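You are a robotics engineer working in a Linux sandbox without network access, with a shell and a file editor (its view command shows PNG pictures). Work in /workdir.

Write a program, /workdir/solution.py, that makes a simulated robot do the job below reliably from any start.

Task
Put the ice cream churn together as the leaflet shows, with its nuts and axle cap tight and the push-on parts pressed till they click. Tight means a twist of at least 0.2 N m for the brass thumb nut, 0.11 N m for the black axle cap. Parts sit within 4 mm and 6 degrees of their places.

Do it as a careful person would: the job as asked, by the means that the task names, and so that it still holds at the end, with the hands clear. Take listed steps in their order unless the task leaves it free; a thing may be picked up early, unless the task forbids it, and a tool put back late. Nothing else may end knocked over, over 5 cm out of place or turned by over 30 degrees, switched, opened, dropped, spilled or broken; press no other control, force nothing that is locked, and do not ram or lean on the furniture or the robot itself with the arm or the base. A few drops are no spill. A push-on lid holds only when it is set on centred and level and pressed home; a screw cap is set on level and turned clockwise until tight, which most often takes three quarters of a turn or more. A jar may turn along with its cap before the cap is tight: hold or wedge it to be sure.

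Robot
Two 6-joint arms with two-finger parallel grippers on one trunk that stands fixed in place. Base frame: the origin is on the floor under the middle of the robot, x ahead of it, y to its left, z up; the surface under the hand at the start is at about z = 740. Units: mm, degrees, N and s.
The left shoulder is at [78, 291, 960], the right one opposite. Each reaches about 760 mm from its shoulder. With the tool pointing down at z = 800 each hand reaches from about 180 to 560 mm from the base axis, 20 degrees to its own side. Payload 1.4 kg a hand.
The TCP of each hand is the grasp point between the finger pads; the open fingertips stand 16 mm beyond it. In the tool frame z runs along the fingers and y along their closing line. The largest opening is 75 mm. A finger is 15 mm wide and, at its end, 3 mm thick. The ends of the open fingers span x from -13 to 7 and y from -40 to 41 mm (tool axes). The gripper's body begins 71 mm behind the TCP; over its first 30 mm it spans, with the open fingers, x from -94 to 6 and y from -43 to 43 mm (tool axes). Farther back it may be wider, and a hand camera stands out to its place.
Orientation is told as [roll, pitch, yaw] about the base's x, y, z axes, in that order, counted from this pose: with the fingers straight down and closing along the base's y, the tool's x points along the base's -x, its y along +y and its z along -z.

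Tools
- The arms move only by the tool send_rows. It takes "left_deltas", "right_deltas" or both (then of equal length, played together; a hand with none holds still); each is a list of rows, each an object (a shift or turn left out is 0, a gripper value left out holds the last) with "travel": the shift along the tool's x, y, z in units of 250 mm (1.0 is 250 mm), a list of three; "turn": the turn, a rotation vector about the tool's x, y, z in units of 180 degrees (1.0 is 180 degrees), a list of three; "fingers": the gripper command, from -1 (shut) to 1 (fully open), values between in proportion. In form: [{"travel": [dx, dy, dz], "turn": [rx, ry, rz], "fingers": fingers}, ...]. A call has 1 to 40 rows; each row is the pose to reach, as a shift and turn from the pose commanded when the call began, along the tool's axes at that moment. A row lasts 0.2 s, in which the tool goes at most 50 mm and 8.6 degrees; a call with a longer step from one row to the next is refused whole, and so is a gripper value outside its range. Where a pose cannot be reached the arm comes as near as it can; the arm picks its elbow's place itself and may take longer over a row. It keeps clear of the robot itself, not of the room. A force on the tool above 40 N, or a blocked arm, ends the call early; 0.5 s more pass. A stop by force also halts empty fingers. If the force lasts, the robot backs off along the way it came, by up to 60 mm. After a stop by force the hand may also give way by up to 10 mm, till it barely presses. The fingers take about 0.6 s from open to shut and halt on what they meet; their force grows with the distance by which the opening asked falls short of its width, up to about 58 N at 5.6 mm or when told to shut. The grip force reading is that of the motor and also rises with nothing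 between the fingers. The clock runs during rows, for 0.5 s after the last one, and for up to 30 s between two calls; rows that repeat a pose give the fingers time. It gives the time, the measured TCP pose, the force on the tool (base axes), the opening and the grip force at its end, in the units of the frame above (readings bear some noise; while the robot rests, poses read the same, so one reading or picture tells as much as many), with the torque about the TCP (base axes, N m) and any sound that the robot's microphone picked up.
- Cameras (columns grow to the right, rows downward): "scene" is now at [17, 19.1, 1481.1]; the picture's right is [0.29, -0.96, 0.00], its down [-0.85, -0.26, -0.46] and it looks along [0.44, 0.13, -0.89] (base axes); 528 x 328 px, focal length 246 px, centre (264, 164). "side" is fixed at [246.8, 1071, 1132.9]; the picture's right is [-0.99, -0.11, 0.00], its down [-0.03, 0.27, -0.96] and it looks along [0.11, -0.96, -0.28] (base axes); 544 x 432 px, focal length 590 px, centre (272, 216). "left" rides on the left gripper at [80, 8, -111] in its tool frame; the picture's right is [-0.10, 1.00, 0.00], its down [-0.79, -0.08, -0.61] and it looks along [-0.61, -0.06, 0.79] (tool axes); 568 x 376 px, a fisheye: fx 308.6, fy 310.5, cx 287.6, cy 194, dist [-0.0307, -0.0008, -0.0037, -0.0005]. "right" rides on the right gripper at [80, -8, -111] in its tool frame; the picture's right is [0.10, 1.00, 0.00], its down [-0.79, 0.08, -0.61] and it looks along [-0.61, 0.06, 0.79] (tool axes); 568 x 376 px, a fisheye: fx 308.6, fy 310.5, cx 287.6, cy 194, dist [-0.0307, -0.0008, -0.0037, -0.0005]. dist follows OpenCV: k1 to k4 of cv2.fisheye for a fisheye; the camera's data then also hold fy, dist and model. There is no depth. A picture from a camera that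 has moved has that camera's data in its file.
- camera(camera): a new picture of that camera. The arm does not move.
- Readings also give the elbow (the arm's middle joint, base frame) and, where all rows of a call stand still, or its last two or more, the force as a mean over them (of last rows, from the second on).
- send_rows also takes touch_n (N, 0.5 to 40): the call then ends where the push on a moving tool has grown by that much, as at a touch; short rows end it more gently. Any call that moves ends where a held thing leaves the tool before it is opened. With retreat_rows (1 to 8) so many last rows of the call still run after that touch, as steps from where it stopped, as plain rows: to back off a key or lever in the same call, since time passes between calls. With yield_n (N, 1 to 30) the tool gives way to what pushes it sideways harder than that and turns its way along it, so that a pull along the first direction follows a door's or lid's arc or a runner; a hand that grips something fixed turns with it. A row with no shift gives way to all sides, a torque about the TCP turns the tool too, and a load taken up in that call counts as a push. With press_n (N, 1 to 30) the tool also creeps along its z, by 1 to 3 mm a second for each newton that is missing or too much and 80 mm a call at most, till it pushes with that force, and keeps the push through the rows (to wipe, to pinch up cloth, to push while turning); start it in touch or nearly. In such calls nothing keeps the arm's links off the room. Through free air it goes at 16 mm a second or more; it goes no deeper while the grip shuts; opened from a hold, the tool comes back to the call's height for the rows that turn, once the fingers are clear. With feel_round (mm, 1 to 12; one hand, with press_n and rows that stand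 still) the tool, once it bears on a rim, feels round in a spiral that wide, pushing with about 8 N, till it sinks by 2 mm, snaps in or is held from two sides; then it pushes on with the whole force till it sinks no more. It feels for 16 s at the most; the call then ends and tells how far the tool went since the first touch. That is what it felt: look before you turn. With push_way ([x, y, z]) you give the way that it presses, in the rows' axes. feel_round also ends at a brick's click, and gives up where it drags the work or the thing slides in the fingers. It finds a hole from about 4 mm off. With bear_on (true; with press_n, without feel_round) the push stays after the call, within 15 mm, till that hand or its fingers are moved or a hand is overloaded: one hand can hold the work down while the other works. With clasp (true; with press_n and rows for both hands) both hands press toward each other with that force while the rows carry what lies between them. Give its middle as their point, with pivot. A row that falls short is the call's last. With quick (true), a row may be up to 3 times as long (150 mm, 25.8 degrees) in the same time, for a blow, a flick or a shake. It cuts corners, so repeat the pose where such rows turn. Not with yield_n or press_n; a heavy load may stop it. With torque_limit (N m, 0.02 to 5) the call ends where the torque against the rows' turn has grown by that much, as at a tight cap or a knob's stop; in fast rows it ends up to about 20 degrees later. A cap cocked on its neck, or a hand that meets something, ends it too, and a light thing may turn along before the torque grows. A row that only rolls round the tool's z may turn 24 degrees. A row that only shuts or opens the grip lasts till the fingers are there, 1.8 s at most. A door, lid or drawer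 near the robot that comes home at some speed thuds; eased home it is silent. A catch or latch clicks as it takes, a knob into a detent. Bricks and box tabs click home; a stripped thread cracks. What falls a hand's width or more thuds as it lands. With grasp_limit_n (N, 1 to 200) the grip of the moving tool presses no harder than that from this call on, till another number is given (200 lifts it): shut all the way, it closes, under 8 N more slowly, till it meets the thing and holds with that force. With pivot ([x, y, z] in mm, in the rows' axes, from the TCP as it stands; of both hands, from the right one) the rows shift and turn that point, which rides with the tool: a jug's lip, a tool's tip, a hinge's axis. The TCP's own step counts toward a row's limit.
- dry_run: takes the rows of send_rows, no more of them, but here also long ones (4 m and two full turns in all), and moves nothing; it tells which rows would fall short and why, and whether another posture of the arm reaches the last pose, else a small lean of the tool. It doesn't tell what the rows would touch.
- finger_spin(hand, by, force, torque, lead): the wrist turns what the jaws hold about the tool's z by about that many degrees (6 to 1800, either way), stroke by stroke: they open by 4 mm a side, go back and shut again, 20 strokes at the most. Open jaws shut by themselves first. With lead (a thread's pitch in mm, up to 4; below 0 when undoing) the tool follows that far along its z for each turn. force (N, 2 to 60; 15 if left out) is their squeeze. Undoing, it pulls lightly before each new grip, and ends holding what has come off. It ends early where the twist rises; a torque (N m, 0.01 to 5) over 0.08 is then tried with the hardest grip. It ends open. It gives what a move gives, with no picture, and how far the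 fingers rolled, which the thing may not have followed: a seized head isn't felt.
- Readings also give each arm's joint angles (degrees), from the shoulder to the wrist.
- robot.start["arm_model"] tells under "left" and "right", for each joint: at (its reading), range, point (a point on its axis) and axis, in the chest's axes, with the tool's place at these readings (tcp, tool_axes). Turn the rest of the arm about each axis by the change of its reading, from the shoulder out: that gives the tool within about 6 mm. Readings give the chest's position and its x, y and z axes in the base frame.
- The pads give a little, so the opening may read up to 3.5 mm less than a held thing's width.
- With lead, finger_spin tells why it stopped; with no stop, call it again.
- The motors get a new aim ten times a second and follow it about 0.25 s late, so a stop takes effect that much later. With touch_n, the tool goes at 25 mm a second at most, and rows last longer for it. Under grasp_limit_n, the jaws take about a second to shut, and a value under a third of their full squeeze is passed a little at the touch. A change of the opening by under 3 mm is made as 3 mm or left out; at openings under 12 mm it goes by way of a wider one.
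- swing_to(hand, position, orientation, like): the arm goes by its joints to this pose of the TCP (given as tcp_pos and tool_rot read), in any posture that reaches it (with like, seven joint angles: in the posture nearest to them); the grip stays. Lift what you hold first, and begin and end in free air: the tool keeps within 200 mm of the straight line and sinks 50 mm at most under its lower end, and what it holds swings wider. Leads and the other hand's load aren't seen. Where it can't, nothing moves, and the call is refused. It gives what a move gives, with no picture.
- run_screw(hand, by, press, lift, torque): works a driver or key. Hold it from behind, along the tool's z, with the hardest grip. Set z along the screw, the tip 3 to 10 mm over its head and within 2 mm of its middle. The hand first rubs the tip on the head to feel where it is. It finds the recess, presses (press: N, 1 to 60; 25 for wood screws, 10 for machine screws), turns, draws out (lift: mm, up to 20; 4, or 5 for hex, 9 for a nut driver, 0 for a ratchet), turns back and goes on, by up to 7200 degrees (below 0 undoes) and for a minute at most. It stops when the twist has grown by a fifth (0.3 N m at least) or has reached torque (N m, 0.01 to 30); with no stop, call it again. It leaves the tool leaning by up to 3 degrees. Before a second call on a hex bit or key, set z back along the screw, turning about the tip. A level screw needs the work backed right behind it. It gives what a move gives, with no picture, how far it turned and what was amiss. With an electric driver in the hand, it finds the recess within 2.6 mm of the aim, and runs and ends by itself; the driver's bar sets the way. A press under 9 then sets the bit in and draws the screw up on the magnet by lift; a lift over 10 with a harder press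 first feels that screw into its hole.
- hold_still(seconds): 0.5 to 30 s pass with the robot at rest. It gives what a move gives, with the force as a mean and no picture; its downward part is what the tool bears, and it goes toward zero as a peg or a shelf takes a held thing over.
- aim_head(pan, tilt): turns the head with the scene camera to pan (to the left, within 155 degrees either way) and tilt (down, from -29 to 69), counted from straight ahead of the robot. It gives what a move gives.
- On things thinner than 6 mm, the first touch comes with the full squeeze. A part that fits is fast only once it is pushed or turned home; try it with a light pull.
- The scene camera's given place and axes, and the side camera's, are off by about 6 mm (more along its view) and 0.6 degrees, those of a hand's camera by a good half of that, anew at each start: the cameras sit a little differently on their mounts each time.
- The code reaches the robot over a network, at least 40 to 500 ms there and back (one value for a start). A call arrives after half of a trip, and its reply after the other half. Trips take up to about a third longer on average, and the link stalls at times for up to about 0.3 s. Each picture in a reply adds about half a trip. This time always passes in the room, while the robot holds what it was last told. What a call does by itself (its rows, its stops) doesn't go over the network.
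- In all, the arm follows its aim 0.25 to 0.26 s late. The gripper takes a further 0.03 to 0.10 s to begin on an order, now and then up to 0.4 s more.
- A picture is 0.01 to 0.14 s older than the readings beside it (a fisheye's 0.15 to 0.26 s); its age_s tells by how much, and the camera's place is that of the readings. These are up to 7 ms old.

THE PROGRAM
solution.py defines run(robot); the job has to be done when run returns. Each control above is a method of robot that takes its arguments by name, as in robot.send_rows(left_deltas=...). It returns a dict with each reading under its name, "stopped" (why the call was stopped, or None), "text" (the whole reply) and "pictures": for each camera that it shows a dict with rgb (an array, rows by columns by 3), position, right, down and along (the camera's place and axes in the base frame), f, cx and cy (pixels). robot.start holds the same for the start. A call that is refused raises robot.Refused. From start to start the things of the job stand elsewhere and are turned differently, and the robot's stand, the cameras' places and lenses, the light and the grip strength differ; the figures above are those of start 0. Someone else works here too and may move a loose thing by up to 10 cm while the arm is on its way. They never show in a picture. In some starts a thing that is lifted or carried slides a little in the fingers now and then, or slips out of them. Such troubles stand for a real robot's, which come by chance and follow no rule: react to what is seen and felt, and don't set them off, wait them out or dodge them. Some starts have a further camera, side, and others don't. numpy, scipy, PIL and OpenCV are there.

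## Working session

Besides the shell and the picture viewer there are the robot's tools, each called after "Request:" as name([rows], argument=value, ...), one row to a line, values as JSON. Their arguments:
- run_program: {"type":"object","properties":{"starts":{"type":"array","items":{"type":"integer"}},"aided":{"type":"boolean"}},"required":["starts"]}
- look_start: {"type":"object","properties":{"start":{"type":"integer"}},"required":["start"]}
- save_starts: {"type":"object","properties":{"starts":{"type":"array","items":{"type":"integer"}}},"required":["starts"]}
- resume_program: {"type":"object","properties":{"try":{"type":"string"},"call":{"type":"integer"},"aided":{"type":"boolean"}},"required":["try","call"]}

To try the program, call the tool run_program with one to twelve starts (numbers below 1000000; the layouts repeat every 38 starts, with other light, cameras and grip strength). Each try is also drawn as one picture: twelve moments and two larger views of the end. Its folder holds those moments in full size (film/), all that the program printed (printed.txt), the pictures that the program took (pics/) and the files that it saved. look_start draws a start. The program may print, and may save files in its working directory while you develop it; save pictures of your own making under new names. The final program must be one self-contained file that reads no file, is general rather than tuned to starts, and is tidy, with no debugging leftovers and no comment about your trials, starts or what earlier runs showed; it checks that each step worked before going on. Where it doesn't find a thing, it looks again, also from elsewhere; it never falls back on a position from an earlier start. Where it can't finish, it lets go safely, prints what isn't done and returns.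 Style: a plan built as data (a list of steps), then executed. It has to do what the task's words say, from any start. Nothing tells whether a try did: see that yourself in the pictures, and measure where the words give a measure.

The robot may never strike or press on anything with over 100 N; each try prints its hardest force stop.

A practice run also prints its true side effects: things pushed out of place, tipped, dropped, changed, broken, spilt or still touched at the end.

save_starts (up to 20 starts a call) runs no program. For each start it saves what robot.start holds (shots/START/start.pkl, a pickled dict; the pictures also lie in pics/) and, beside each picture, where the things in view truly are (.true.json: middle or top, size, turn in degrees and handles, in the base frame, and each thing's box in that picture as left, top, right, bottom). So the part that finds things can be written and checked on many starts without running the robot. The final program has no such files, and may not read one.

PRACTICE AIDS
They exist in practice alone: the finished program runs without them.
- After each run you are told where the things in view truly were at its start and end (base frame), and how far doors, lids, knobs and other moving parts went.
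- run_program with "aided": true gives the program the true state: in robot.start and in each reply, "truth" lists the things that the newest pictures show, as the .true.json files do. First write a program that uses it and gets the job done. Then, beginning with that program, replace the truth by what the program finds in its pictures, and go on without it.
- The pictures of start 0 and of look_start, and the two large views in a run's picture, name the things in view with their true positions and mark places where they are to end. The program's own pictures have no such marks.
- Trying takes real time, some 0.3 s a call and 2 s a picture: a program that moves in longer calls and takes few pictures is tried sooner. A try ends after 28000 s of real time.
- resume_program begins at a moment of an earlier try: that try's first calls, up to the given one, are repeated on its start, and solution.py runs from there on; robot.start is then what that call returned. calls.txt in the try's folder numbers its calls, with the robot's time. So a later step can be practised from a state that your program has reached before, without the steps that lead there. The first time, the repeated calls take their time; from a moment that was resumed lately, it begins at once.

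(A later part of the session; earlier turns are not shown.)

```bash
cd /workdir && awk 'length>120{print FILENAME":"FNR": "$0}' src/*.py; sed -n 1,25p src/a_geom.py; sed -n 60,111p src/b_kin.py; cat build.py
```

```text
src/d_shape.py:44:         self.walls = np.r_[self.walls, [x, 0, z0, r[0], (r[1] - r[0]) / (z1 - z0)] + t * [0, 0, z1 - z0, r[1] - r[0], 0]]
src/e_fit.py:27:     merit = np.sqrt(peak) * np.exp(-1.4 * (steps / reach) ** 2) * ((peak > before) & (peak >= after) & (peak > 4 + slant))
src/e_fit.py:120:                 if np.radians(angle(centre, middle)) < 1.2 * (other.shape.radius / norm(centre) + self.shape.radius / norm(middle)):
src/e_fit.py:150:                     rows = np.eye(6, size, 6 * i) - (0 if thing.holder else carry(inv(thing.seen_from(view))) @ moves[j])
src/f_find.py:182:         colour = self.padded(tint_share(self.views, self.spots + np.median(core[:, 2]) * UP, TINTS[kind])) if TINTS[kind] else None
src/f_find.py:217:         moves = rng.normal(size=(len(poses), 50, 6)) * [1.5, 1.5, 3, 10 if kind == "bridge" else tilt, tilt, tilt] * size
src/f_find.py:267:     marks = [(k * dx, k * dy, -np.sign(out)) for k, out, along in zip(*grid((-1, 1), (-8, -2, 2, 8), range(-105, 106, 30)))
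src/h_room.py:70:                     gaps[near] = np.minimum(gaps[near], thing.distance(points[near]) - np.broadcast_to(radii, near.shape)[near])
src/h_room.py:98:                 stops.append([q for q in near[self.gap_at(arm, near) > 20][:5] if self.passable(arm, end, q, (gap, 20))])
src/i_survey.py:11:               (35, 12, 76, 73, 99, 97), (37, -1, 109, 64, 112, 82), (35, 10, 78, 84, 90, 0), (60, 16, 98, 72, 130, -109),
src/i_survey.py:15: STOCK = ["pail", "bridge", "large gear", "crank", "nut", "nut", "small gear", "grip", "lid", "can", "dasher", "cap", "cover"]
src/j_grasp.py:200:     room_left += [thing.distance(ways + 15 * UP) - (115 if thing.shape.radius > 60 else 85) for thing in room.others(*room.churn)]
import contextlib
import itertools
from dataclasses import dataclass
from functools import cache, cached_property

import cv2
import numpy as np
from scipy.spatial.transform import Rotation


# ---------------------------------------------------------------- poses
# Lengths are in mm and angles in degrees. A pose is a 4 x 4 matrix; all
# helpers also take stacks of them.

X, Y, UP = np.eye(3)
TABLE, BOARD = 740.0, 748.0
WALL = -590.0  # The y beyond which a wall may stand.


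def turn(vector):
    """Rotation matrix of a rotation vector."""
    vector = np.asarray(vector, float)
    flat = Rotation.from_rotvec(np.radians(vector.reshape(-1, 3))).as_matrix()
    return flat.reshape(vector.shape[:-1] + (3, 3))

    return load * [0, 0.035, 0, 0.3, 0.9, 0] + np.tanh(load / 0.03) * [0, 0, 0, 0.12, 0, 0]


def capped(turns):
    return turns / np.maximum(abs(turns).max(-1, keepdims=True) / 8.6, 1)


class Calibration:
    """How one arm and its camera truly stand, given what the motors read.

    `errors` holds six numbers each for the stand, the joints' zeros and the camera's mount. The stand makes
    up for the zeros, but only as far as a small turn of each joint can: an outstretched arm falls short of it.
    """

    USUAL = np.r_[0, 0, 2.8, 0, -0.9, 0, 0, 0.6, np.zeros(10)]
    SPREAD = np.array([1.5, 1.5, 1.5, 0.15, 0.35, 0.4, 0.8, 0.7, 0.5, 4, 2.5, 2.5, 0.3, 0.3, 0.4, 0.15, 0.15, 0.15])
    READY = np.array([0, 5, 95, 80, 90, 0.0])
    SHOULDER_PLAY = 0.15

    def __init__(self, side, mount, errors=USUAL):
        self.side, self.given_mount, self.errors = side, mount, errors
        self.zeros = errors[6:12]
        self.mount = twist(errors[12:]) @ mount
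        read, true = origin(links(side, [self.READY, self.READY + self.zeros])[-1])
        self.stand = pose(read) @ twist(errors[:6]) @ rz(side * self.zeros[0]) @ pose(-true)

    def changed(self, by):
        return Calibration(self.side, self.given_mount, self.errors + by)

    def true_joints(self, q, swing=0):
        """`swing` is the sign of the shoulder's last move, which sets its play."""
        q = q + self.zeros - np.multiply.outer(swing * self.SHOULDER_PLAY, np.eye(6)[0])
        q = q + droop(self.side, q)
        frames = links(self.side, q)
        moves = [np.concatenate([np.radians(np.cross(origin(frame), way)), way], -1)
                 for frame, way in zip(frames, joint_axes(self.side, frames))]
        return q + capped(np.linalg.inv(np.stack(moves, -1)) @ untwist(self.stand))

    def tool(self, q, swing=0):
        return links(self.side, self.true_joints(q, swing))[-1]

    def rough_joints(self, tool):
        """What the motors would read at a pose, to about a degree; NaN where the arm would be straight."""
        true = joints_for(self.side, tool)
        q = true - self.zeros - capped(true - joints_for(self.side, inv(self.stand) @ tool))
        return np.where(true[..., 2:3] > JOINT_RANGE[2, 0] + 2, q, np.nan)

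    def joints(self, tool, swing=0):
        q = true = joints_for(self.side, tool)
        for _ in range(6):
            q = q + true - self.true_joints(q, swing)
        return q
import glob,sys
def text(): return ''.join(open(f).read() for f in sorted(glob.glob('/workdir/src/[a-z]_*.py')))
if __name__=='__main__':
    t=text()
    open('/workdir/dev/core.py','w').write(t)
    if len(sys.argv)>1:
        for f in sys.argv[1:]:
            if f!='final': t+='\n\n'+open(f).read()
        open('/workdir/solution.py','w').write(t)
```

```bash
cd /workdir && ls && wc -l src/*.py && cat build.py && cat dev/ed.py
```

```text
build.py
dev
mont.py
pics
runs
shots
solution.py
src
src_old1
src_old2
src_old3
start0
tools_truth.py
v
   126 src/a_geom.py
   111 src/b_kin.py
   134 src/c_view.py
   204 src/d_shape.py
   161 src/e_fit.py
   278 src/f_find.py
   188 src/g_arm.py
   158 src/h_room.py
    54 src/i_survey.py
   223 src/j_grasp.py
   241 src/k_handle.py
   218 src/l_mount.py
   117 src/m_plan.py
  2213 total
import glob,sys
def text(): return ''.join(open(f).read() for f in sorted(glob.glob('/workdir/src/[a-z]_*.py')))
if __name__=='__main__':
    t=text()
    open('/workdir/dev/core.py','w').write(t)
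    if len(sys.argv)>1:
        for f in sys.argv[1:]:
            if f!='final': t+='\n\n'+open(f).read()
        open('/workdir/solution.py','w').write(t)
def sub(f,a,b):
    f='/workdir/'+f; s=open(f).read(); assert s.count(a)>=1,(f,a); open(f,'w').write(s.replace(a,b,1))
def between(f,a,b,new):
    f='/workdir/'+f; s=open(f).read(); i=s.index(a); j=s.index(b,i+1) if b else len(s); open(f,'w').write(s[:i]+new+s[j:])
```

```bash
cd /workdir && cat src/k_handle.py
```

```text
# ---------------------------------------------------------------- picking up and putting down

def marks_of(thing):
    points = thing.shape.outline(thing.shape.centre + 300 * thing.pose[2, :3] + 1)[0]
    return apply(thing.pose, points[::len(points) // 20 + 1])


def locate_part(room, thing, views, reach):
    return find_again(Chart(views, thing.middle - reach, thing.middle + reach), thing, room.others(thing))


def locate_churn(room, pail, views, reach):
    """Measures all that is mounted, after a search if the pail has been moved. Tells whether it is there."""
    def locked():
        if np.median([lock_on(view, room.churn, room.things) for view in views]) > 0.28:
            return True
        for view in views:
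            view.place(np.zeros(6))
        return False

    if not locked():
        shift = find_churn(Chart(views, pail.middle - reach, pail.middle + reach), room.churn)
        room.shift_churn(shift)
        if not locked():
            room.shift_churn(inv(shift))
            return False
    for view in views:
        view.scatter = View.SCATTER
    for reaches in (2,), (3, 2, 1.5):
        respin(views, room.churn, room.things, 50)
        for thing in room.churn:
            if thing.kind in SPINNING:
                respin(views, [thing], room.things, PERIODS[thing.kind])
            place = thing.step.seats(room)[0] if thing.step else level(pail.pose, TABLE)
            thing.expect(pose(origin(place)) @ rz(heading(axis(thing.pose, 0))), SEATED)
        adjust(views, room.churn, reaches, room.things)
    return True


def seek_out(room, arm, thing, like, locate):
    """Finds a thing near where it was last seen and returns close views of it, or None.
    Where it has gone, looks again from farther off."""
    extra = 0
    room.make_way(arm)
    arm.open(Arm.WIDEST)
    for _ in range(5):
        middle = thing.middle
        views = room.look_at(arm, marks_of(thing), 150 + thing.shape.radius + extra, 3, like)
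        if not locate(room, thing, views, thing.shape.radius + 70 + extra):
            if extra > 150:
                break
            extra += 100
        elif extra or norm(thing.middle - middle) > 25:
            extra = 0
        else:
            return views
    return None


def inspect(room, arm, thing, like):
    if views := seek_out(room, arm, thing, like, locate_part):
        thing.expect_at_rest(1)
        adjust(views, [thing], (2, 1.5, 1.5), room.things)
    return views


def inspect_churn(room, arm):
    if views := seek_out(room, arm, room.mounted("pail"), arm.q, locate_churn):
        return views
    raise Trouble("the pail is nowhere to be seen")


def take_hold(room, thing, grasp, views):
    """Brings the open fingers to a part, with a last look from close by, and shuts them on it."""
    arm, group = grasp.arm, room.churn if thing.mounted else [thing]
    arm.open(grasp.hold.width + grasp.hold.slack + 16)
    room.go(arm, arm.joints(thing.pose @ grasp.tool @ at(z=-32)), rest=3)
    view, match = arm.look(), thing.match
    if lock_on(view, group, room.things) < 0.5 * match and thing.sightings > 30:
        raise Trouble(f"the {thing.kind} has moved")
    if not thing.mounted:
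        view.scatter = 1.5 * View.SCATTER
        thing.expect_at_rest(1)
        adjust(views + [view], [thing], (2, 1.5), room.things)
    arm.steer_by(view)
    tool = thing.pose @ grasp.tool
    arm.slide(tool, 0.2)
    for within in (2.5, 4.5):
        arm.settle(tool, PAD, 0.6, tries=3)
        if norm(apply(arm.tool, PAD) - apply(tool, PAD)) < within:
            break
    else:
        raise Trouble(f"the fingers did not get to the {thing.kind}")
    arm.shut(grasp.hold.force)
    if not grasp.hold.met(arm.opening):
        raise Trouble(f"the fingers missed the {thing.kind}")


def fit_in_hand(room, thing, view):
    """Fits a held part to a view, searching more widely if it matches worse than before. The farther it
    would have slid, the better it has to match. Returns how far it is off its expected place, along the
    camera's ray and across."""
    mount, usual, found = view.arm.calibration.mount, thing.match, []
    for spread in IN_HAND, (6, 0.3, 6, 2, 12, 2):
        start = thing.pose
        for move in likely_moves(view, [thing], room.things, spread, inv(mount) @ pose(PAD)):
            thing.pose = mount @ move @ inv(mount) @ start
            adjust([view], [thing], (3, 2, 1.5), room.things, steady=True)
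            slid = norm(origin((thing.pose - thing.expected) @ thing.frame))
            found.append((thing.match * 0.92 ** len(found) * np.exp(-(slid / 14) ** 2), thing.match, thing.pose))
        _, thing.match, thing.pose = max(found, key=lambda fit: fit[0])
        if thing.match > 0.7 * usual:
            break
    off = thing.middle - apply(thing.expected, thing.shape.centre)
    return dot(off, thing.ray), norm(np.cross(off, thing.ray))


def lift(room, arm):
    """Lifts the held part, but lets go again if something hangs on to it. A nut or cap that hangs on to
    the churn has caught on its thread."""
    thing, low = arm.held, arm.q
    room.rise(arm)
    if arm.reply[arm.name + "_contact_force"][2] < (-10 if thing.kind in WEIGHTS else -4.7):
        arm.lead(low, 0.1)
        release(room, arm)
        thing.mounted = thing.kind in ("nut", "cap") and thing.middle[2] > room.mounted("pail").middle[2]
        raise Trouble(f"something came along with the {thing.kind}")


def pick(room, thing, grasp, views):
    arm = grasp.arm
    take_hold(room, thing, grasp, views)
    off = (apply(inv(arm.tool) @ thing.pose @ grasp.tool, PAD) - PAD) * [1, 0, 1]
    arm.held, thing.holder, thing.hold, thing.farther = thing, arm, grasp.hold, 0
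    thing.pose = pose(off) @ inv(grasp.tool)
    thing.expect(thing.pose, IN_HAND, grasp.tool @ pose(PAD))
    thing.farther = np.clip(fit_in_hand(room, thing, arm.look())[0], -3.5, 3.5)
    thing.pose = pose(-thing.farther * thing.ray) @ thing.pose
    thing.expect(thing.pose, IN_HAND, thing.frame)
    lift(room, arm)


def follow(room, thing, view):
    """Measures a held part again, since it may have slid in the fingers. A small shift that shows
    only in its size is not to be trusted."""
    if not thing.hold.met(view.opening):
        raise Trouble(f"the {thing.kind} has slipped")
    along, across = fit_in_hand(room, thing, view)
    if across < 1.2 and abs(along) < 3.5:
        thing.pose = pose(-along * thing.ray) @ thing.pose


def release(room, arm):
    """Eases off, opens the fingers and lifts them clear."""
    arm.relax()
    if thing := arm.held:
        thing.pose, thing.holder, arm.held = arm.tool @ thing.pose, None, None
    arm.open(arm.opening + 12)
    room.rise(arm)


def easiest(room, arm, ends, rise):
    """Which of the ends the held part is best taken to."""
    tools = ends @ inv(arm.held.pose)
    gaps = room.clearance(arm, tools, arm.opening + 8, ["table"], load=False)
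    ease = np.minimum(arm.margin(tools, rise), 3 * (gaps + 2))
    if ease.max() <= 0:
        raise Trouble(f"the {arm.held.kind} sits badly in the fingers")
    return (10 / np.maximum(ease, 0.01) + blindness(room, tools)).argmin()


def put_down(room, arm, ends):
    """Sets the held part on the table."""
    thing = arm.held
    end = ends[easiest(room, arm, ends, 22)]
    room.go(arm, arm.joints(at(z=22) @ end @ inv(thing.pose)), rest=3)
    if thing.hold.met(arm.opening):
        follow(room, thing, arm.look())
    arm.slide(end @ inv(thing.pose), 0.1)
    arm.bear(1.5)
    release(room, arm)


def set_aside(room, arm):
    """Puts the held part on a free spot, upright if that can be done."""
    thing = arm.held
    for rest, more in itertools.product(RESTS, (0, 60)):
        ends = pose(free_spots(room, thing, more))[:, None] @ resting(thing.kind, rz(ROUND) @ rest)
        with contextlib.suppress(Trouble):
            return put_down(room, arm, ends.reshape(-1, 4, 4))
    raise Trouble(f"there is no place for the {thing.kind}")


def fetch(room, thing, step):
    """Takes a part in a grasp that can set it on its seat, by way of the table if need be.
    Where it has been moved, other parts may have been moved too."""
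    seats = step.seats(room)
    for _ in range(6):
        grasp, middle = plan_move(room, thing, seats, step.rise, room.arms), thing.middle
        arm = grasp.arm or min(room.arms, key=lambda arm: norm(arm.base - middle[:2]))
        views = inspect(room, arm, thing, arm.joints(thing.pose @ grasp.tool) if grasp.arm else arm.q)
        loose = [other for other in room.things if other.kind in HOLDS and not other.mounted]
        if not views:
            if thing not in survey_again(room, loose):
                raise Trouble(f"the {thing.kind} is nowhere to be seen")
        elif norm(thing.middle - middle) > 25 and len(loose) > 1:
            survey_again(room, [other for other in loose if other is not thing])
        elif (grasp := plan_move(room, thing, seats, step.rise, [arm])).arm:
            pick(room, thing, grasp, views)
            if grasp.ends is seats:
                return
            put_down(room, arm, grasp.ends)
    raise Trouble(f"no hand can take the {thing.kind} to its place")


def draw_near(room):
    """Drags the pail to where the hands can work on it, if it stands badly."""
    pail = room.mounted("pail")
    if norm(pail.middle - room.workplace) > 25 and (goal := better_pail_place(room)) is not None:
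        if arm := plan_grasp(room, pail, pail.pose, goal[None], 20, room.arms).arm:
            drag(room, arm, pail, goal)
    room.workplace = pail.middle


def drag(room, arm, pail, goal):
    start, views = pail.middle, inspect_churn(room, arm)
    grasp = plan_grasp(room, pail, pail.pose, goal[None], 20, [arm])
    if norm(pail.middle - start) > 10 or not grasp.arm:
        raise Trouble("the pail has moved")
    take_hold(room, pail, grasp, views)
    tool = inv(pail.pose) @ arm.tool
    goal[2, 3] = pail.pose[2, 3]
    arm.lead(arm.joints(pail.pose @ twist(np.linspace(0, untwist(inv(pail.pose) @ goal), 12)[1:]) @ tool), 0.12)
    for _ in range(4):
        if norm(origin(arm.tool @ inv(tool)) - origin(goal)) > 10:
            arm.glide(arm.aim + 0.6 * (arm.joints(goal @ tool) - arm.q), 0.1)
    room.shift_churn(level(arm.tool @ inv(tool), TABLE) @ inv(level(pail.pose, TABLE)))
    release(room, arm)
    inspect_churn(room, arm)
```

```bash
cd /workdir && cat src/g_arm.py
```

```text
# ---------------------------------------------------------------- moving an arm

WEIGHTS = {"can": 1.6, "dasher": 0.5, "lid": 0.5, "bridge": 1.0}


class Trouble(Exception):
    """A step did not go as planned."""


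# The other two come up where a search or a fit is left with nothing to work on.
MISHAPS = (Trouble, ValueError, IndexError)


class Arm:
    """Drives one arm by its joints, making up for their softness and friction."""

    STIFFNESS = np.radians([80, 80, 80, 10, 10, 10])
    FRICTION = np.array([0.25, 0.8, 0.45, 0.45, 0.4, 0.4])
    PARKED = np.array([-45, -15, 110, 80, 90, 0.0])
    WIDEST = 75.0

    def __init__(self, robot, name, pair):
        self.robot, self.name, self.side, self.pair = robot, name, SIDES[name], pair
        self.q, self.swing, self.held, self.fingers, self.clicks = np.zeros(6), 0, None, 1.0, 0
        self.base = np.array([60, 300 * self.side])
        self.read(robot.start)
        self.aim, self.drift = self.q, np.eye(4)
        self.lags = np.outer([-1, 1], self.FRICTION)
        picture = self.lens = robot.start["pictures"].get(name) or self.picture()
        u, _, v = np.linalg.svd(np.transpose([picture["right"], picture["down"], picture["along"]]))
        self.calibration = Calibration(self.side, inv(links(self.side, self.q)[-1]) @ pose(picture["position"], u @ v))

    def read(self, reply):
        roll, pitch, yaw = reply[self.name + "_tool_rot"]
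        q = joints_for(self.side, pose(reply[self.name + "_tcp_pos"]) @ rz(yaw) @ ry(pitch) @ rx(roll) @ ry(180))
        if abs(q[0] - self.q[0]) > 0.15:
            self.swing = np.sign(q[0] - self.q[0])
        self.q, self.opening, self.reply = q, reply[self.name + "_gripper_width"], self.listen(reply)

    def listen(self, reply):
        self.clicks += any(word in reply["text"].partition("heard:")[2] for word in ("snap", "click"))
        return reply

    @property
    def tool(self):
        """The tool's true pose; `drift` is what the last picture showed it to be off the calibration."""
        return self.drift @ self.calibration.tool(self.q, self.swing)

    def joints(self, tool):
        """What the motors read at a tool pose. Where the arm falls just short of it, the hand leans outward."""
        tool = inv(self.drift) @ tool
        outward = pose(origin(tool)) @ rz(heading(origin(tool)[..., :2] - self.base))
        q = self.calibration.joints(tool, self.swing)
        for lean in ry(-np.arange(0.5, 6, 0.5)):
            if not (bent := q[..., 2:3] > 29).all():
                q = np.where(bent, q, self.calibration.joints(outward @ lean @ inv(outward) @ tool, self.swing))
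        return q

    def margin(self, tools, rise=0):
        """Degrees to the nearest end of a joint's range, at these tool poses and `rise` above them.
        The elbow's last degrees count little, since they add little to the reach."""
        q = np.array([self.calibration.rough_joints(at(z=z) @ tools) for z in {0, rise}])
        return np.fmin(joint_margin(q), 1 + (q[..., 2] - 13.8) ** 2 / 130).min(0)

    def picture(self):
        return self.listen(self.robot.camera(camera=self.name))["pictures"][self.name]

    def look(self):
        return View(self, self.picture())

    def steer_by(self, view):
        self.drift = view.tool @ inv(self.calibration.tool(view.q, view.swing))

    def play(self, aims, **options):
        """Sends one row for each set of joint aims."""
        batch = 10 if options.get("quick") else 20
        for some in np.split(aims, range(batch, len(aims) - 1, batch)):
            steps = untwist(inv(links(self.side, self.aim)[-1]) @ links(self.side, some)[-1])
            rows = [{"travel": list(s[:3] / 250), "turn": list(s[3:] / 180), "fingers": self.fingers} for s in steps]
            try:
                self.read(self.robot.send_rows(**{self.name + "_deltas": rows}, **options))
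            except self.robot.Refused as refusal:
                raise Trouble(f"a move was refused: {refusal}") from refusal
            self.aim = some[-1]
            if self.reply["stopped"] or "out of reach" in self.reply["text"]:
                why = self.reply["stopped"] or "out of reach"
                for arm in self.pair:
                    arm.rebase(self.reply)
                raise Trouble(f"the {self.name} arm was stopped: {why}")

    def rebase(self, reply):
        """Sets the aim to where the arm stands, since a stop of either arm changes the aims of both."""
        with contextlib.suppress(self.robot.Refused):
            self.read(reply)
            self.aim = self.q
            self.read(self.robot.swing_to(hand=self.name, position=reply[self.name + "_tcp_pos"],
                                          orientation=reply[self.name + "_tool_rot"]))

    def glide(self, aims, speed=1.0, rest=1):
        """Leads the aim through these joint angles at a share of the full speed, then rests some rows."""
        if np.isnan(aims).any():
            raise Trouble("a pose is out of reach")
        aims = np.vstack([self.aim, np.clip(aims, JOINT_RANGE[:, 0] + 0.3, JOINT_RANGE[:, 1] - 0.3)])
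        fine = np.vstack([np.linspace(a, b, 12, endpoint=False) for a, b in zip(aims, aims[1:])] + [aims[-1]])
        tools = links(self.side, fine)[-1]
        steps = untwist(inv(tools[:-1]) @ tools[1:])
        gone = np.r_[0, np.cumsum(np.maximum(norm(steps[:, :3]) / 45, norm(steps[:, 3:]) / 8))] / speed
        marks = np.linspace(0, gone[-1], int(gone[-1]) + 2)[1:]
        self.play(np.transpose([np.interp(np.r_[marks, [gone[-1]] * rest], gone, j) for j in fine.T]), quick=speed > 1)

    def lag(self, way):
        """How far the aim has to lead each joint to move it that way (-1, 0 or 1)."""
        lag = self.lags.mean(0) + way * (self.lags[1] - self.lags[0]) / 2
        if self.held:
            lag = lag + self.effort(apply(self.tool, self.held.middle), WEIGHTS.get(self.held.kind, 0.15) * UP)
        return lag

    def lead(self, postures, speed=1.0, rest=1, effort=0):
        """Takes the joints through these postures."""
        postures = np.vstack([self.q, postures])
        leads = self.lag(np.sign(np.diff(postures, axis=0))) + effort
        self.glide(np.stack([postures[:-1] + leads, postures[1:] + leads], 1).reshape(-1, 6), speed, rest)

    def move(self, postures, speed=1.0, rest=1):
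        """Moves through free air, and learns how far the joints trail their aims."""
        before, goal = np.vstack([self.q, postures])[-2:]
        self.lead(postures, speed, rest)
        for lags, way in zip(self.lags, (-1, 1)):
            lags += 0.6 * np.clip(goal - self.q, -0.3, 0.3) * (np.sign(goal - before) == way)

    def line(self, tool):
        """Postures along the straight line to a pose."""
        way = untwist(inv(self.tool) @ tool)
        return self.joints(self.tool @ twist(np.linspace(0, way, int(norm(way) / 12) + 2)[1:]))

    def slide(self, tool, speed=0.3, rest=1):
        self.lead(self.line(tool), speed, rest)

    def settle(self, tool, point, within, raised=0.0, tries=6):
        """Brings a point of the tool frame exactly to where this pose has it, but for `raised`
        degrees of the shoulder. The stiff joints stay where they stick once they are near."""
        lift = raised * np.eye(6)[1]
        for _ in range(tries):
            off = self.joints(tool) - self.q - lift
            off[abs(off) < [0.25, 0.15, 0.25, 0.5, 0.5, 0.25]] = 0
            spots = apply(self.drift @ self.calibration.tool(self.q + lift + off + np.eye(3, 6, 3) * [[1], [1], [0]],
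                                                             np.sign(off[0]) or self.swing), point)[:, :2]
            slopes, miss = (spots[:2] - spots[2]).T, apply(tool, point)[:2] - spots[2]
            if norm(miss) < within and not off.any():
                break
            trim = np.linalg.solve(slopes.T @ slopes + 0.3 * np.eye(2), slopes.T @ miss)
            off[3:5] += trim * (abs(trim) > within / 8)
            self.move(self.q + off, 0.03)

    def effort(self, point, force, moment=np.zeros(3)):
        """How far the aim has to lead the joints for a force at a point and a moment."""
        return joint_torques(self.side, links(self.side, self.q), point, force, moment) / self.STIFFNESS

    def bear(self, force):
        """Presses what it holds straight down, and eases off in all other directions."""
        effort = self.effort(apply(self.tool, origin(self.held.pose)), -force * UP)
        self.glide(self.q + self.lag(np.clip(2 * effort, -1, 1)) + effort, 0.1, 2)

    def relax(self, rest=1):
        self.glide(self.q + self.lag(0), 0.2, rest)

    def open(self, width):
        before, self.fingers = self.fingers, float(min(width, self.WIDEST) * 2 / self.WIDEST - 1)
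        if self.fingers != before:
            self.play(np.tile(self.aim, (2, 1)))

    def shut(self, force):
        self.fingers = -1.0
        self.play(np.tile(self.aim, (6, 1)), grasp_limit_n=force)


def hand_balls(opening):
    """Balls (x, y, z, radius) in the tool frame that cover fingers, gripper and camera."""
    balls = []
    for z, back, thick, count in [(13, -4.5, 3, 4), (8, -9, 4, 4), (2, -14, 5, 5), (-6, -20, 6.5, 5), (-16, -27, 9, 5),
                                  (-28, -35, 14, 4), (-42, -47, 20, 4), (-58, -68, 26, 4)]:
        balls += [(x, sign * (opening + thick) / 2, z, thick / 2)
                  for x in np.linspace(back, 7 - thick / 2, count) for sign in (-1, 1)]
    balls += [(x, y, -80, 17) for x in (-80, -56, -32, -8) for y in (-40, -20, 0, 20, 40)]
    balls += [(-44, 0, z, 42) for z in (-115, -150, -185)]
    return np.array(balls + [(x, 0, -122, 10) for x in (10, 35, 60)] + [(87, y, -120, 16) for y in (-9, 9)])
```

```bash
cd /workdir && cat src/l_mount.py src/m_plan.py
```

```text
# ---------------------------------------------------------------- putting parts together

def align(room, arm, step):
    """Measures in a new picture how the hand, and the part in it, stand to the churn."""
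    kinds = {"pail", "bridge", "cover", *(gate.on for gate in step.gates if not gate.swings)}
    view, firm = arm.look(), [thing for thing in room.churn if thing.kind in kinds]
    if arm.held:
        follow(room, arm.held, view)
    if lock_on(view, firm, room.things) < 0.2:
        raise Trouble("the churn is not where it was")
    if step.gates[-1].swings:
        lever = room.mounted(step.gates[-1].on)
        respin([view], [lever], room.things, 24)
        lever.expect(lever.pose, (*FIXED[:5], 4))
        adjust([view], firm + [lever], (3, 2, 1.5), room.things)
    arm.steer_by(view)


class Fitting:
    """Guides a held part onto the churn."""

    HOVER = 6.0

    def __init__(self, room, arm, step):
        self.room, self.arm, self.step, self.part, self.clicks = room, arm, step, arm.held, arm.clicks
        self.yaw = rz(step.yaws[easiest(room, arm, step.seats(room), step.rise)])

    @property
    def clicked(self):
        return self.step.click and self.arm.clicks > self.clicks

    def place(self, gate):
        """Where a gate is; all count as turned like the last one."""
        return pose(origin(gate.place(self.room)), self.step.gates[-1].place(self.room)[:3, :3])

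    def tool(self, place, height=0.0):
        return place @ at(z=height) @ self.yaw @ inv(self.part.pose)

    def offset(self, place):
        """The part's x, y, z and yaw, counted from a place."""
        return untwist(inv(place) @ self.arm.tool @ self.part.pose @ inv(self.yaw))[[0, 1, 2, 5]]

    def approach(self, seat):
        self.room.go(self.arm, self.arm.joints(self.tool(seat, self.step.rise)), rest=3)
        align(self.room, self.arm, self.step)

    def lower(self, place, height):
        for _ in range(8):
            above = self.offset(place)[2]
            self.arm.slide(self.tool(place, max(height, above - 25)), 0.12)
            if above < height + 25:
                return
        raise Trouble(f"the {self.part.kind} is stuck")

    def poke(self, place, hover=HOVER):
        """Lowers the part lightly at a place, by the shoulder alone, and measures where it gets to."""
        arm = self.arm
        shoulder = np.degrees(1 / (norm(origin(place)[:2] - arm.base) - 20))
        if (sunk := hover - self.offset(place)[2]) > hover / 2:
            arm.relax()
            arm.lead(arm.q - sunk * shoulder * np.eye(6)[1], 0.1)
        arm.settle(self.tool(place), origin(self.part.pose), 0.4, hover * shoulder, tries=5)
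        arm.lead(arm.q + ((self.offset(place)[2] + hover / 2) * shoulder + 0.3) * np.eye(6)[1], 0.04)
        arm.bear(2.5)
        align(self.room, arm, self.step)

    def entries(self, gate):
        """Pokes about, and yields each place at which the part sinks into the gate. Each poke tells something
        of how far the measurements are out, which is most along the camera's ray."""
        place, rng = self.place(gate), self.room.rng
        ray, closing = rotate(inv(place) @ self.arm.tool, np.array([self.part.ray, Y]))
        errors = rng.standard_t(4, (3000, 3)) * [0.7, 0.7, 0.3] + rng.standard_t(4, (3000, 1)) * ray * [1, 1, 0]
        pokes, top, drop = [], -np.inf if self.step.torque else 0, min(0.55 * gate.travel, 4)

        def fits(off):
            miss = np.hypot(norm(off[..., :2]), gate.lever * np.radians(off[..., 2]))
            return 0.01 + 0.4 * (1 + np.tanh((gate.play - miss) / 0.7))

        for _ in range(14):
            belief = np.prod([np.ones(len(errors))] + [fit if z < top - drop else 1 - fit for z, fit in pokes], 0)
            aims = -errors[rng.choice(len(errors), 80, p=belief / belief.sum())]
            aim = aims[(fits(aims[:, None] + errors) @ belief).argmax()] * [1, 1, bool(gate.lever)]
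            if top == -np.inf:
                aim = 6 * closing * [1, 1, 0]  # A touch beside the hole gives the height of the peg's top.
            self.poke(place @ at(*aim[:2]) @ rz(aim[2]))
            place = self.place(gate)
            x, y, z, yaw = self.offset(place)
            if z < top - drop and np.hypot(x, y) < 7 or self.clicked:
                yield place @ at(x, y) @ rz(yaw)
                if z < -5:
                    break
                top = z
            if top > -np.inf or np.hypot(x, y) > 3:
                pokes.append((z, np.maximum(fits(aim + errors), fits([x, y, yaw] + errors))))
                top = max(top, z)
        raise Trouble(f"the {self.part.kind} does not go on")

    def push_home(self, seat):
        """Presses the part down, ever harder if it has to click. Tells whether it is home."""
        if self.offset(seat)[2] > 6:
            self.lower(seat, 3)
        if self.step.loose:
            self.poke(at(*self.room.mounted("pail").middle[:2], seat[2, 3]) @ pose(rotation=seat[:3, :3]), 3)
        for force in range(4, 35 if self.step.click else 5 if self.step.loose else 14, 3):
            if not self.clicked:
                self.arm.bear(force)
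        if self.step.click:
            return self.clicked
        self.arm.bear(2)
        align(self.room, self.arm, self.step)
        return self.offset(seat)[2] < 3.5

    def straighten(self, gate):
        """Leads what the part was pushed onto back to its own seat, from which it may have swung."""
        arm, base = self.arm, self.room.mounted(gate.on)
        arm.relax()
        align(self.room, arm, self.step)
        off = apply(base.step.seats(self.room)[0], gate.x * X) - origin(arm.tool @ self.part.pose)
        if norm(off[:2]) > 2:
            arm.settle(at(*off[:2]) @ arm.tool, origin(self.part.pose), 1, tries=4)

    def run(self):
        *first, last = self.step.gates
        self.part.step, self.part.hints = self.step, [self.place(last) @ at(z=-last.travel) @ self.yaw]
        self.approach(self.place(last) @ at(z=-self.step.depth))
        for gate in first:
            self.lower(self.place(gate), self.HOVER + 3)
            next(self.entries(gate))
        self.lower(self.place(last), self.HOVER + 3)
        for place in self.entries(last):
            if self.step.torque or self.push_home(place @ at(z=-self.step.depth)):
                break
        self.part.mounted = True
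        if last.swings:
            self.straighten(last)
        release(self.room, self.arm)


class Screwing:
    """Screws a nut or cap down, stroke by stroke: briskly and with a light grip while it runs free,
    then in small steps and with a firm grip."""

    def __init__(self, room, part, step):
        self.room, self.part, self.step, self.hold = room, part, step, HOLDS[part.kind][0]
        self.seat, self.twists = step.seats(room)[0], [0.05] * 5
        self.arm, self.tools = plan_stroke(room, part, self.seat)

    @property
    def left(self):
        """The degrees that are left to turn, going by the thread."""
        return (self.step.depth - self.step.gates[-1].travel) / self.step.pitch * 360 - self.part.turned

    def load(self, last):
        """The last twists that were felt, beyond the friction of the wrist."""
        return np.array(self.twists[-last:]) - min(np.median(self.twists), 0.08)

    def turn(self, way, press, speed):
        arm = self.arm
        arm.glide(way[1:] + arm.lag(np.sign(np.diff(way, axis=0))) + arm.effort(origin(self.seat), -press * UP), speed)
        self.twists.append(arm.reply[arm.name + "_moment"][2])
        self.part.turned += 3 * (len(way) - 1)

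    def grip(self, force):
        self.arm.shut(force)
        if not self.hold.met(self.arm.opening):
            self.part.mounted = self.part.turned > 0
            raise Trouble(f"the fingers missed the {self.part.kind}")

    def stroke(self):
        """Grips and turns once. Tells whether the part is tight."""
        way = self.arm.joints(self.part.pose @ self.tools)
        done = int(np.clip((self.left - 45) / 3, 0, len(way) - 1)) if self.load(1)[0] < 0.1 else 0
        if done:
            self.grip(20)
            self.turn(way[:done + 1], 3, 2 if self.part.turned else 1)
        if done < len(way) - 1:
            self.grip(self.hold.force)
        while done < len(way) - 1:
            loaded = self.load(4).max() > 0.08
            ahead = done + (1 if loaded else 3)
            self.turn(way[done:ahead + 1], 7 if loaded else 3, 1)
            if done and self.load(2).min() > self.step.torque + 0.08:
                return True
            done = ahead
        return False

    def run(self):
        room, arm, part = self.room, self.arm, self.part
        room.make_way(arm)
        arm.open(self.hold.width + 14)
        room.go(arm, arm.joints(self.seat @ at(z=30) @ self.tools[0]), rest=3)
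        for count in range(round((max(self.left, 0) + 1100) / (3 * len(self.tools)))):
            part.pose = self.seat @ at(z=max(self.left, 0) / 360 * self.step.pitch)
            if count % 5 == 0:
                align(room, arm, self.step)
                arm.slide(part.pose @ self.tools[0], 0.2)
                arm.settle(part.pose @ self.tools[0], PAD, 1, tries=2)
            if self.stroke():
                return release(room, arm)
            arm.relax()
            arm.open(self.hold.width + 14)
            arm.lead(arm.joints(part.pose @ self.tools[::6][::-1]), 2, rest=2)
        raise Trouble(f"the {part.kind} does not get tight")


def check_seat(room, part, step):
    """Looks the churn over and makes sure that the part sits where it should, unless it was felt to."""
    seat = origin(step.seats(room)[0])
    for start in origin(part.pose), seat:
        part.pose = level(pose(start, part.pose[:3, :3]), seat[2])
        inspect_churn(room, room.busy_arm)
        off = norm(origin(part.pose) - origin(step.seats(room)[0]))
        if step.click or step.torque or off < 3.8 and part.match > GOOD_MATCH:
            return
    part.mounted = False
    raise Trouble(f"the {part.kind} is not on its seat")


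# ---------------------------------------------------------------- the plan

@dataclass(frozen=True)
class Gate:
    """The top of a peg or a hole, at `x` and `z` on a mounted part. A part that comes within `play`
    of its middle slides on by `travel`. Where its yaw counts too, that acts on this `lever`."""
    on: str
    x: float
    z: float
    play: float
    travel: float
    lever: float = 0

    @property
    def swings(self):
        return self.on in SPINNING and self.x != 0

    def place(self, room):
        return level(room.mounted(self.on).pose @ at(self.x, 0, self.z))


@dataclass(frozen=True)
class Step:
    """A part comes from `rise` above its seat, passes the gates and sits `depth` below the last one.
    There it may stand `loose` and need centring, have to `click`, or have to be screwed down a thread
    of this `pitch` to a `torque` (N m)."""
    part: str
    gates: list
    depth: float
    rise: float
    yaws: tuple = ROUND
    loose: bool = False
    click: bool = False
    pitch: float = 0
    torque: float = 0

    def seats(self, room):
        return self.gates[-1].place(room) @ at(z=-self.depth) @ rz(self.yaws)


PLAN = [
    Step("can", [Gate("pail", 0, 18, 2, 8)], depth=8, rise=112, loose=True),
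    Step("dasher", [Gate("can", 0, 100, 1.5, 96)], depth=96, rise=108, loose=True),
    Step("lid", [Gate("dasher", 0, 138.6, 1, 42), Gate("can", 0, 100, 1.5, 6)], depth=6, rise=60),
    Step("bridge", [Gate("pail", 0, 150, 1, 20, lever=90)], depth=20, rise=34, yaws=ACROSS),
    Step("nut", [Gate("pail", 90, 150, 0.9, 4.5)], depth=12, rise=25, pitch=1.25, torque=0.2),
    Step("nut", [Gate("pail", -90, 150, 0.9, 4.5)], depth=12, rise=25, pitch=1.25, torque=0.2),
    Step("small gear", [Gate("dasher", 0, 138.6, 0.9, 7)], depth=10.6, rise=23, click=True),
    Step("large gear", [Gate("bridge", 36, 49.6, 0.9, 37)], depth=37.6, rise=50),
    Step("cover", [Gate("bridge", 22, 12, 1.2, 3, lever=40)], depth=4, rise=52, yaws=(0,), click=True),
    Step("crank", [Gate("bridge", 36, 40, 0.9, 9)], depth=12, rise=33, yaws=(-90, -100, -80), click=True),
    Step("cap", [Gate("bridge", 36, 49.6, 0.9, 4.6)], depth=8.6, rise=21, pitch=1, torque=0.11),
    Step("grip", [Gate("crank", 60, 24, 0.9, 11)], depth=14, rise=26, click=True),
]
ATTEMPTS = 6


def free_hands(room):
    """After a trouble: lifts each hand that was at work, and sets aside what it still holds."""
    for arm in room.arms:
        if part := arm.held:
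            arm.relax(rest=10)
        if part and not part.mounted and arm.opening > 1:
            lift(room, arm)
            set_aside(room, arm)
        elif norm(arm.q - Arm.PARKED) > 5:
            release(room, arm)
            if part and not part.mounted:
                part.pose = at(*part.middle[:2]) @ resting(part.kind, UPRIGHT)


def recover(room):
    free_hands(room)
    inspect_churn(room, room.busy_arm)


def carry_out(room, step, part):
    if not part.mounted:
        if part.misses < ATTEMPTS / 2:
            draw_near(room)
        fetch(room, part, step)
        Fitting(room, part.holder, step).run()
    if step.torque:
        Screwing(room, part, step).run()
    check_seat(room, part, step)


def persist(room, step):
    """Carries a step out, recovering from troubles and trying again."""
    part = next(thing for thing in room.things if thing.kind == step.part and not thing.mounted)
    while part.misses < ATTEMPTS:
        try:
            if part.misses:
                recover(room)
            return carry_out(room, step, part)
        except MISHAPS as trouble:
            print(f"{step.part}: {trouble}")
            part.misses += 1
    raise Trouble(f"the {step.part} could not be fitted")


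def run(robot):
    room, left = Room(robot), list(PLAN)
    try:
        survey(room)
        while left:
            persist(room, left[0])
            left.pop(0)
        print("The churn is put together.")
    except MISHAPS as trouble:
        print(f"Stopped: {trouble}. Not done: {', '.join(step.part for step in left)}.")
        with contextlib.suppress(*MISHAPS):
            free_hands(room)
    with contextlib.suppress(*MISHAPS):
        room.make_way()
```

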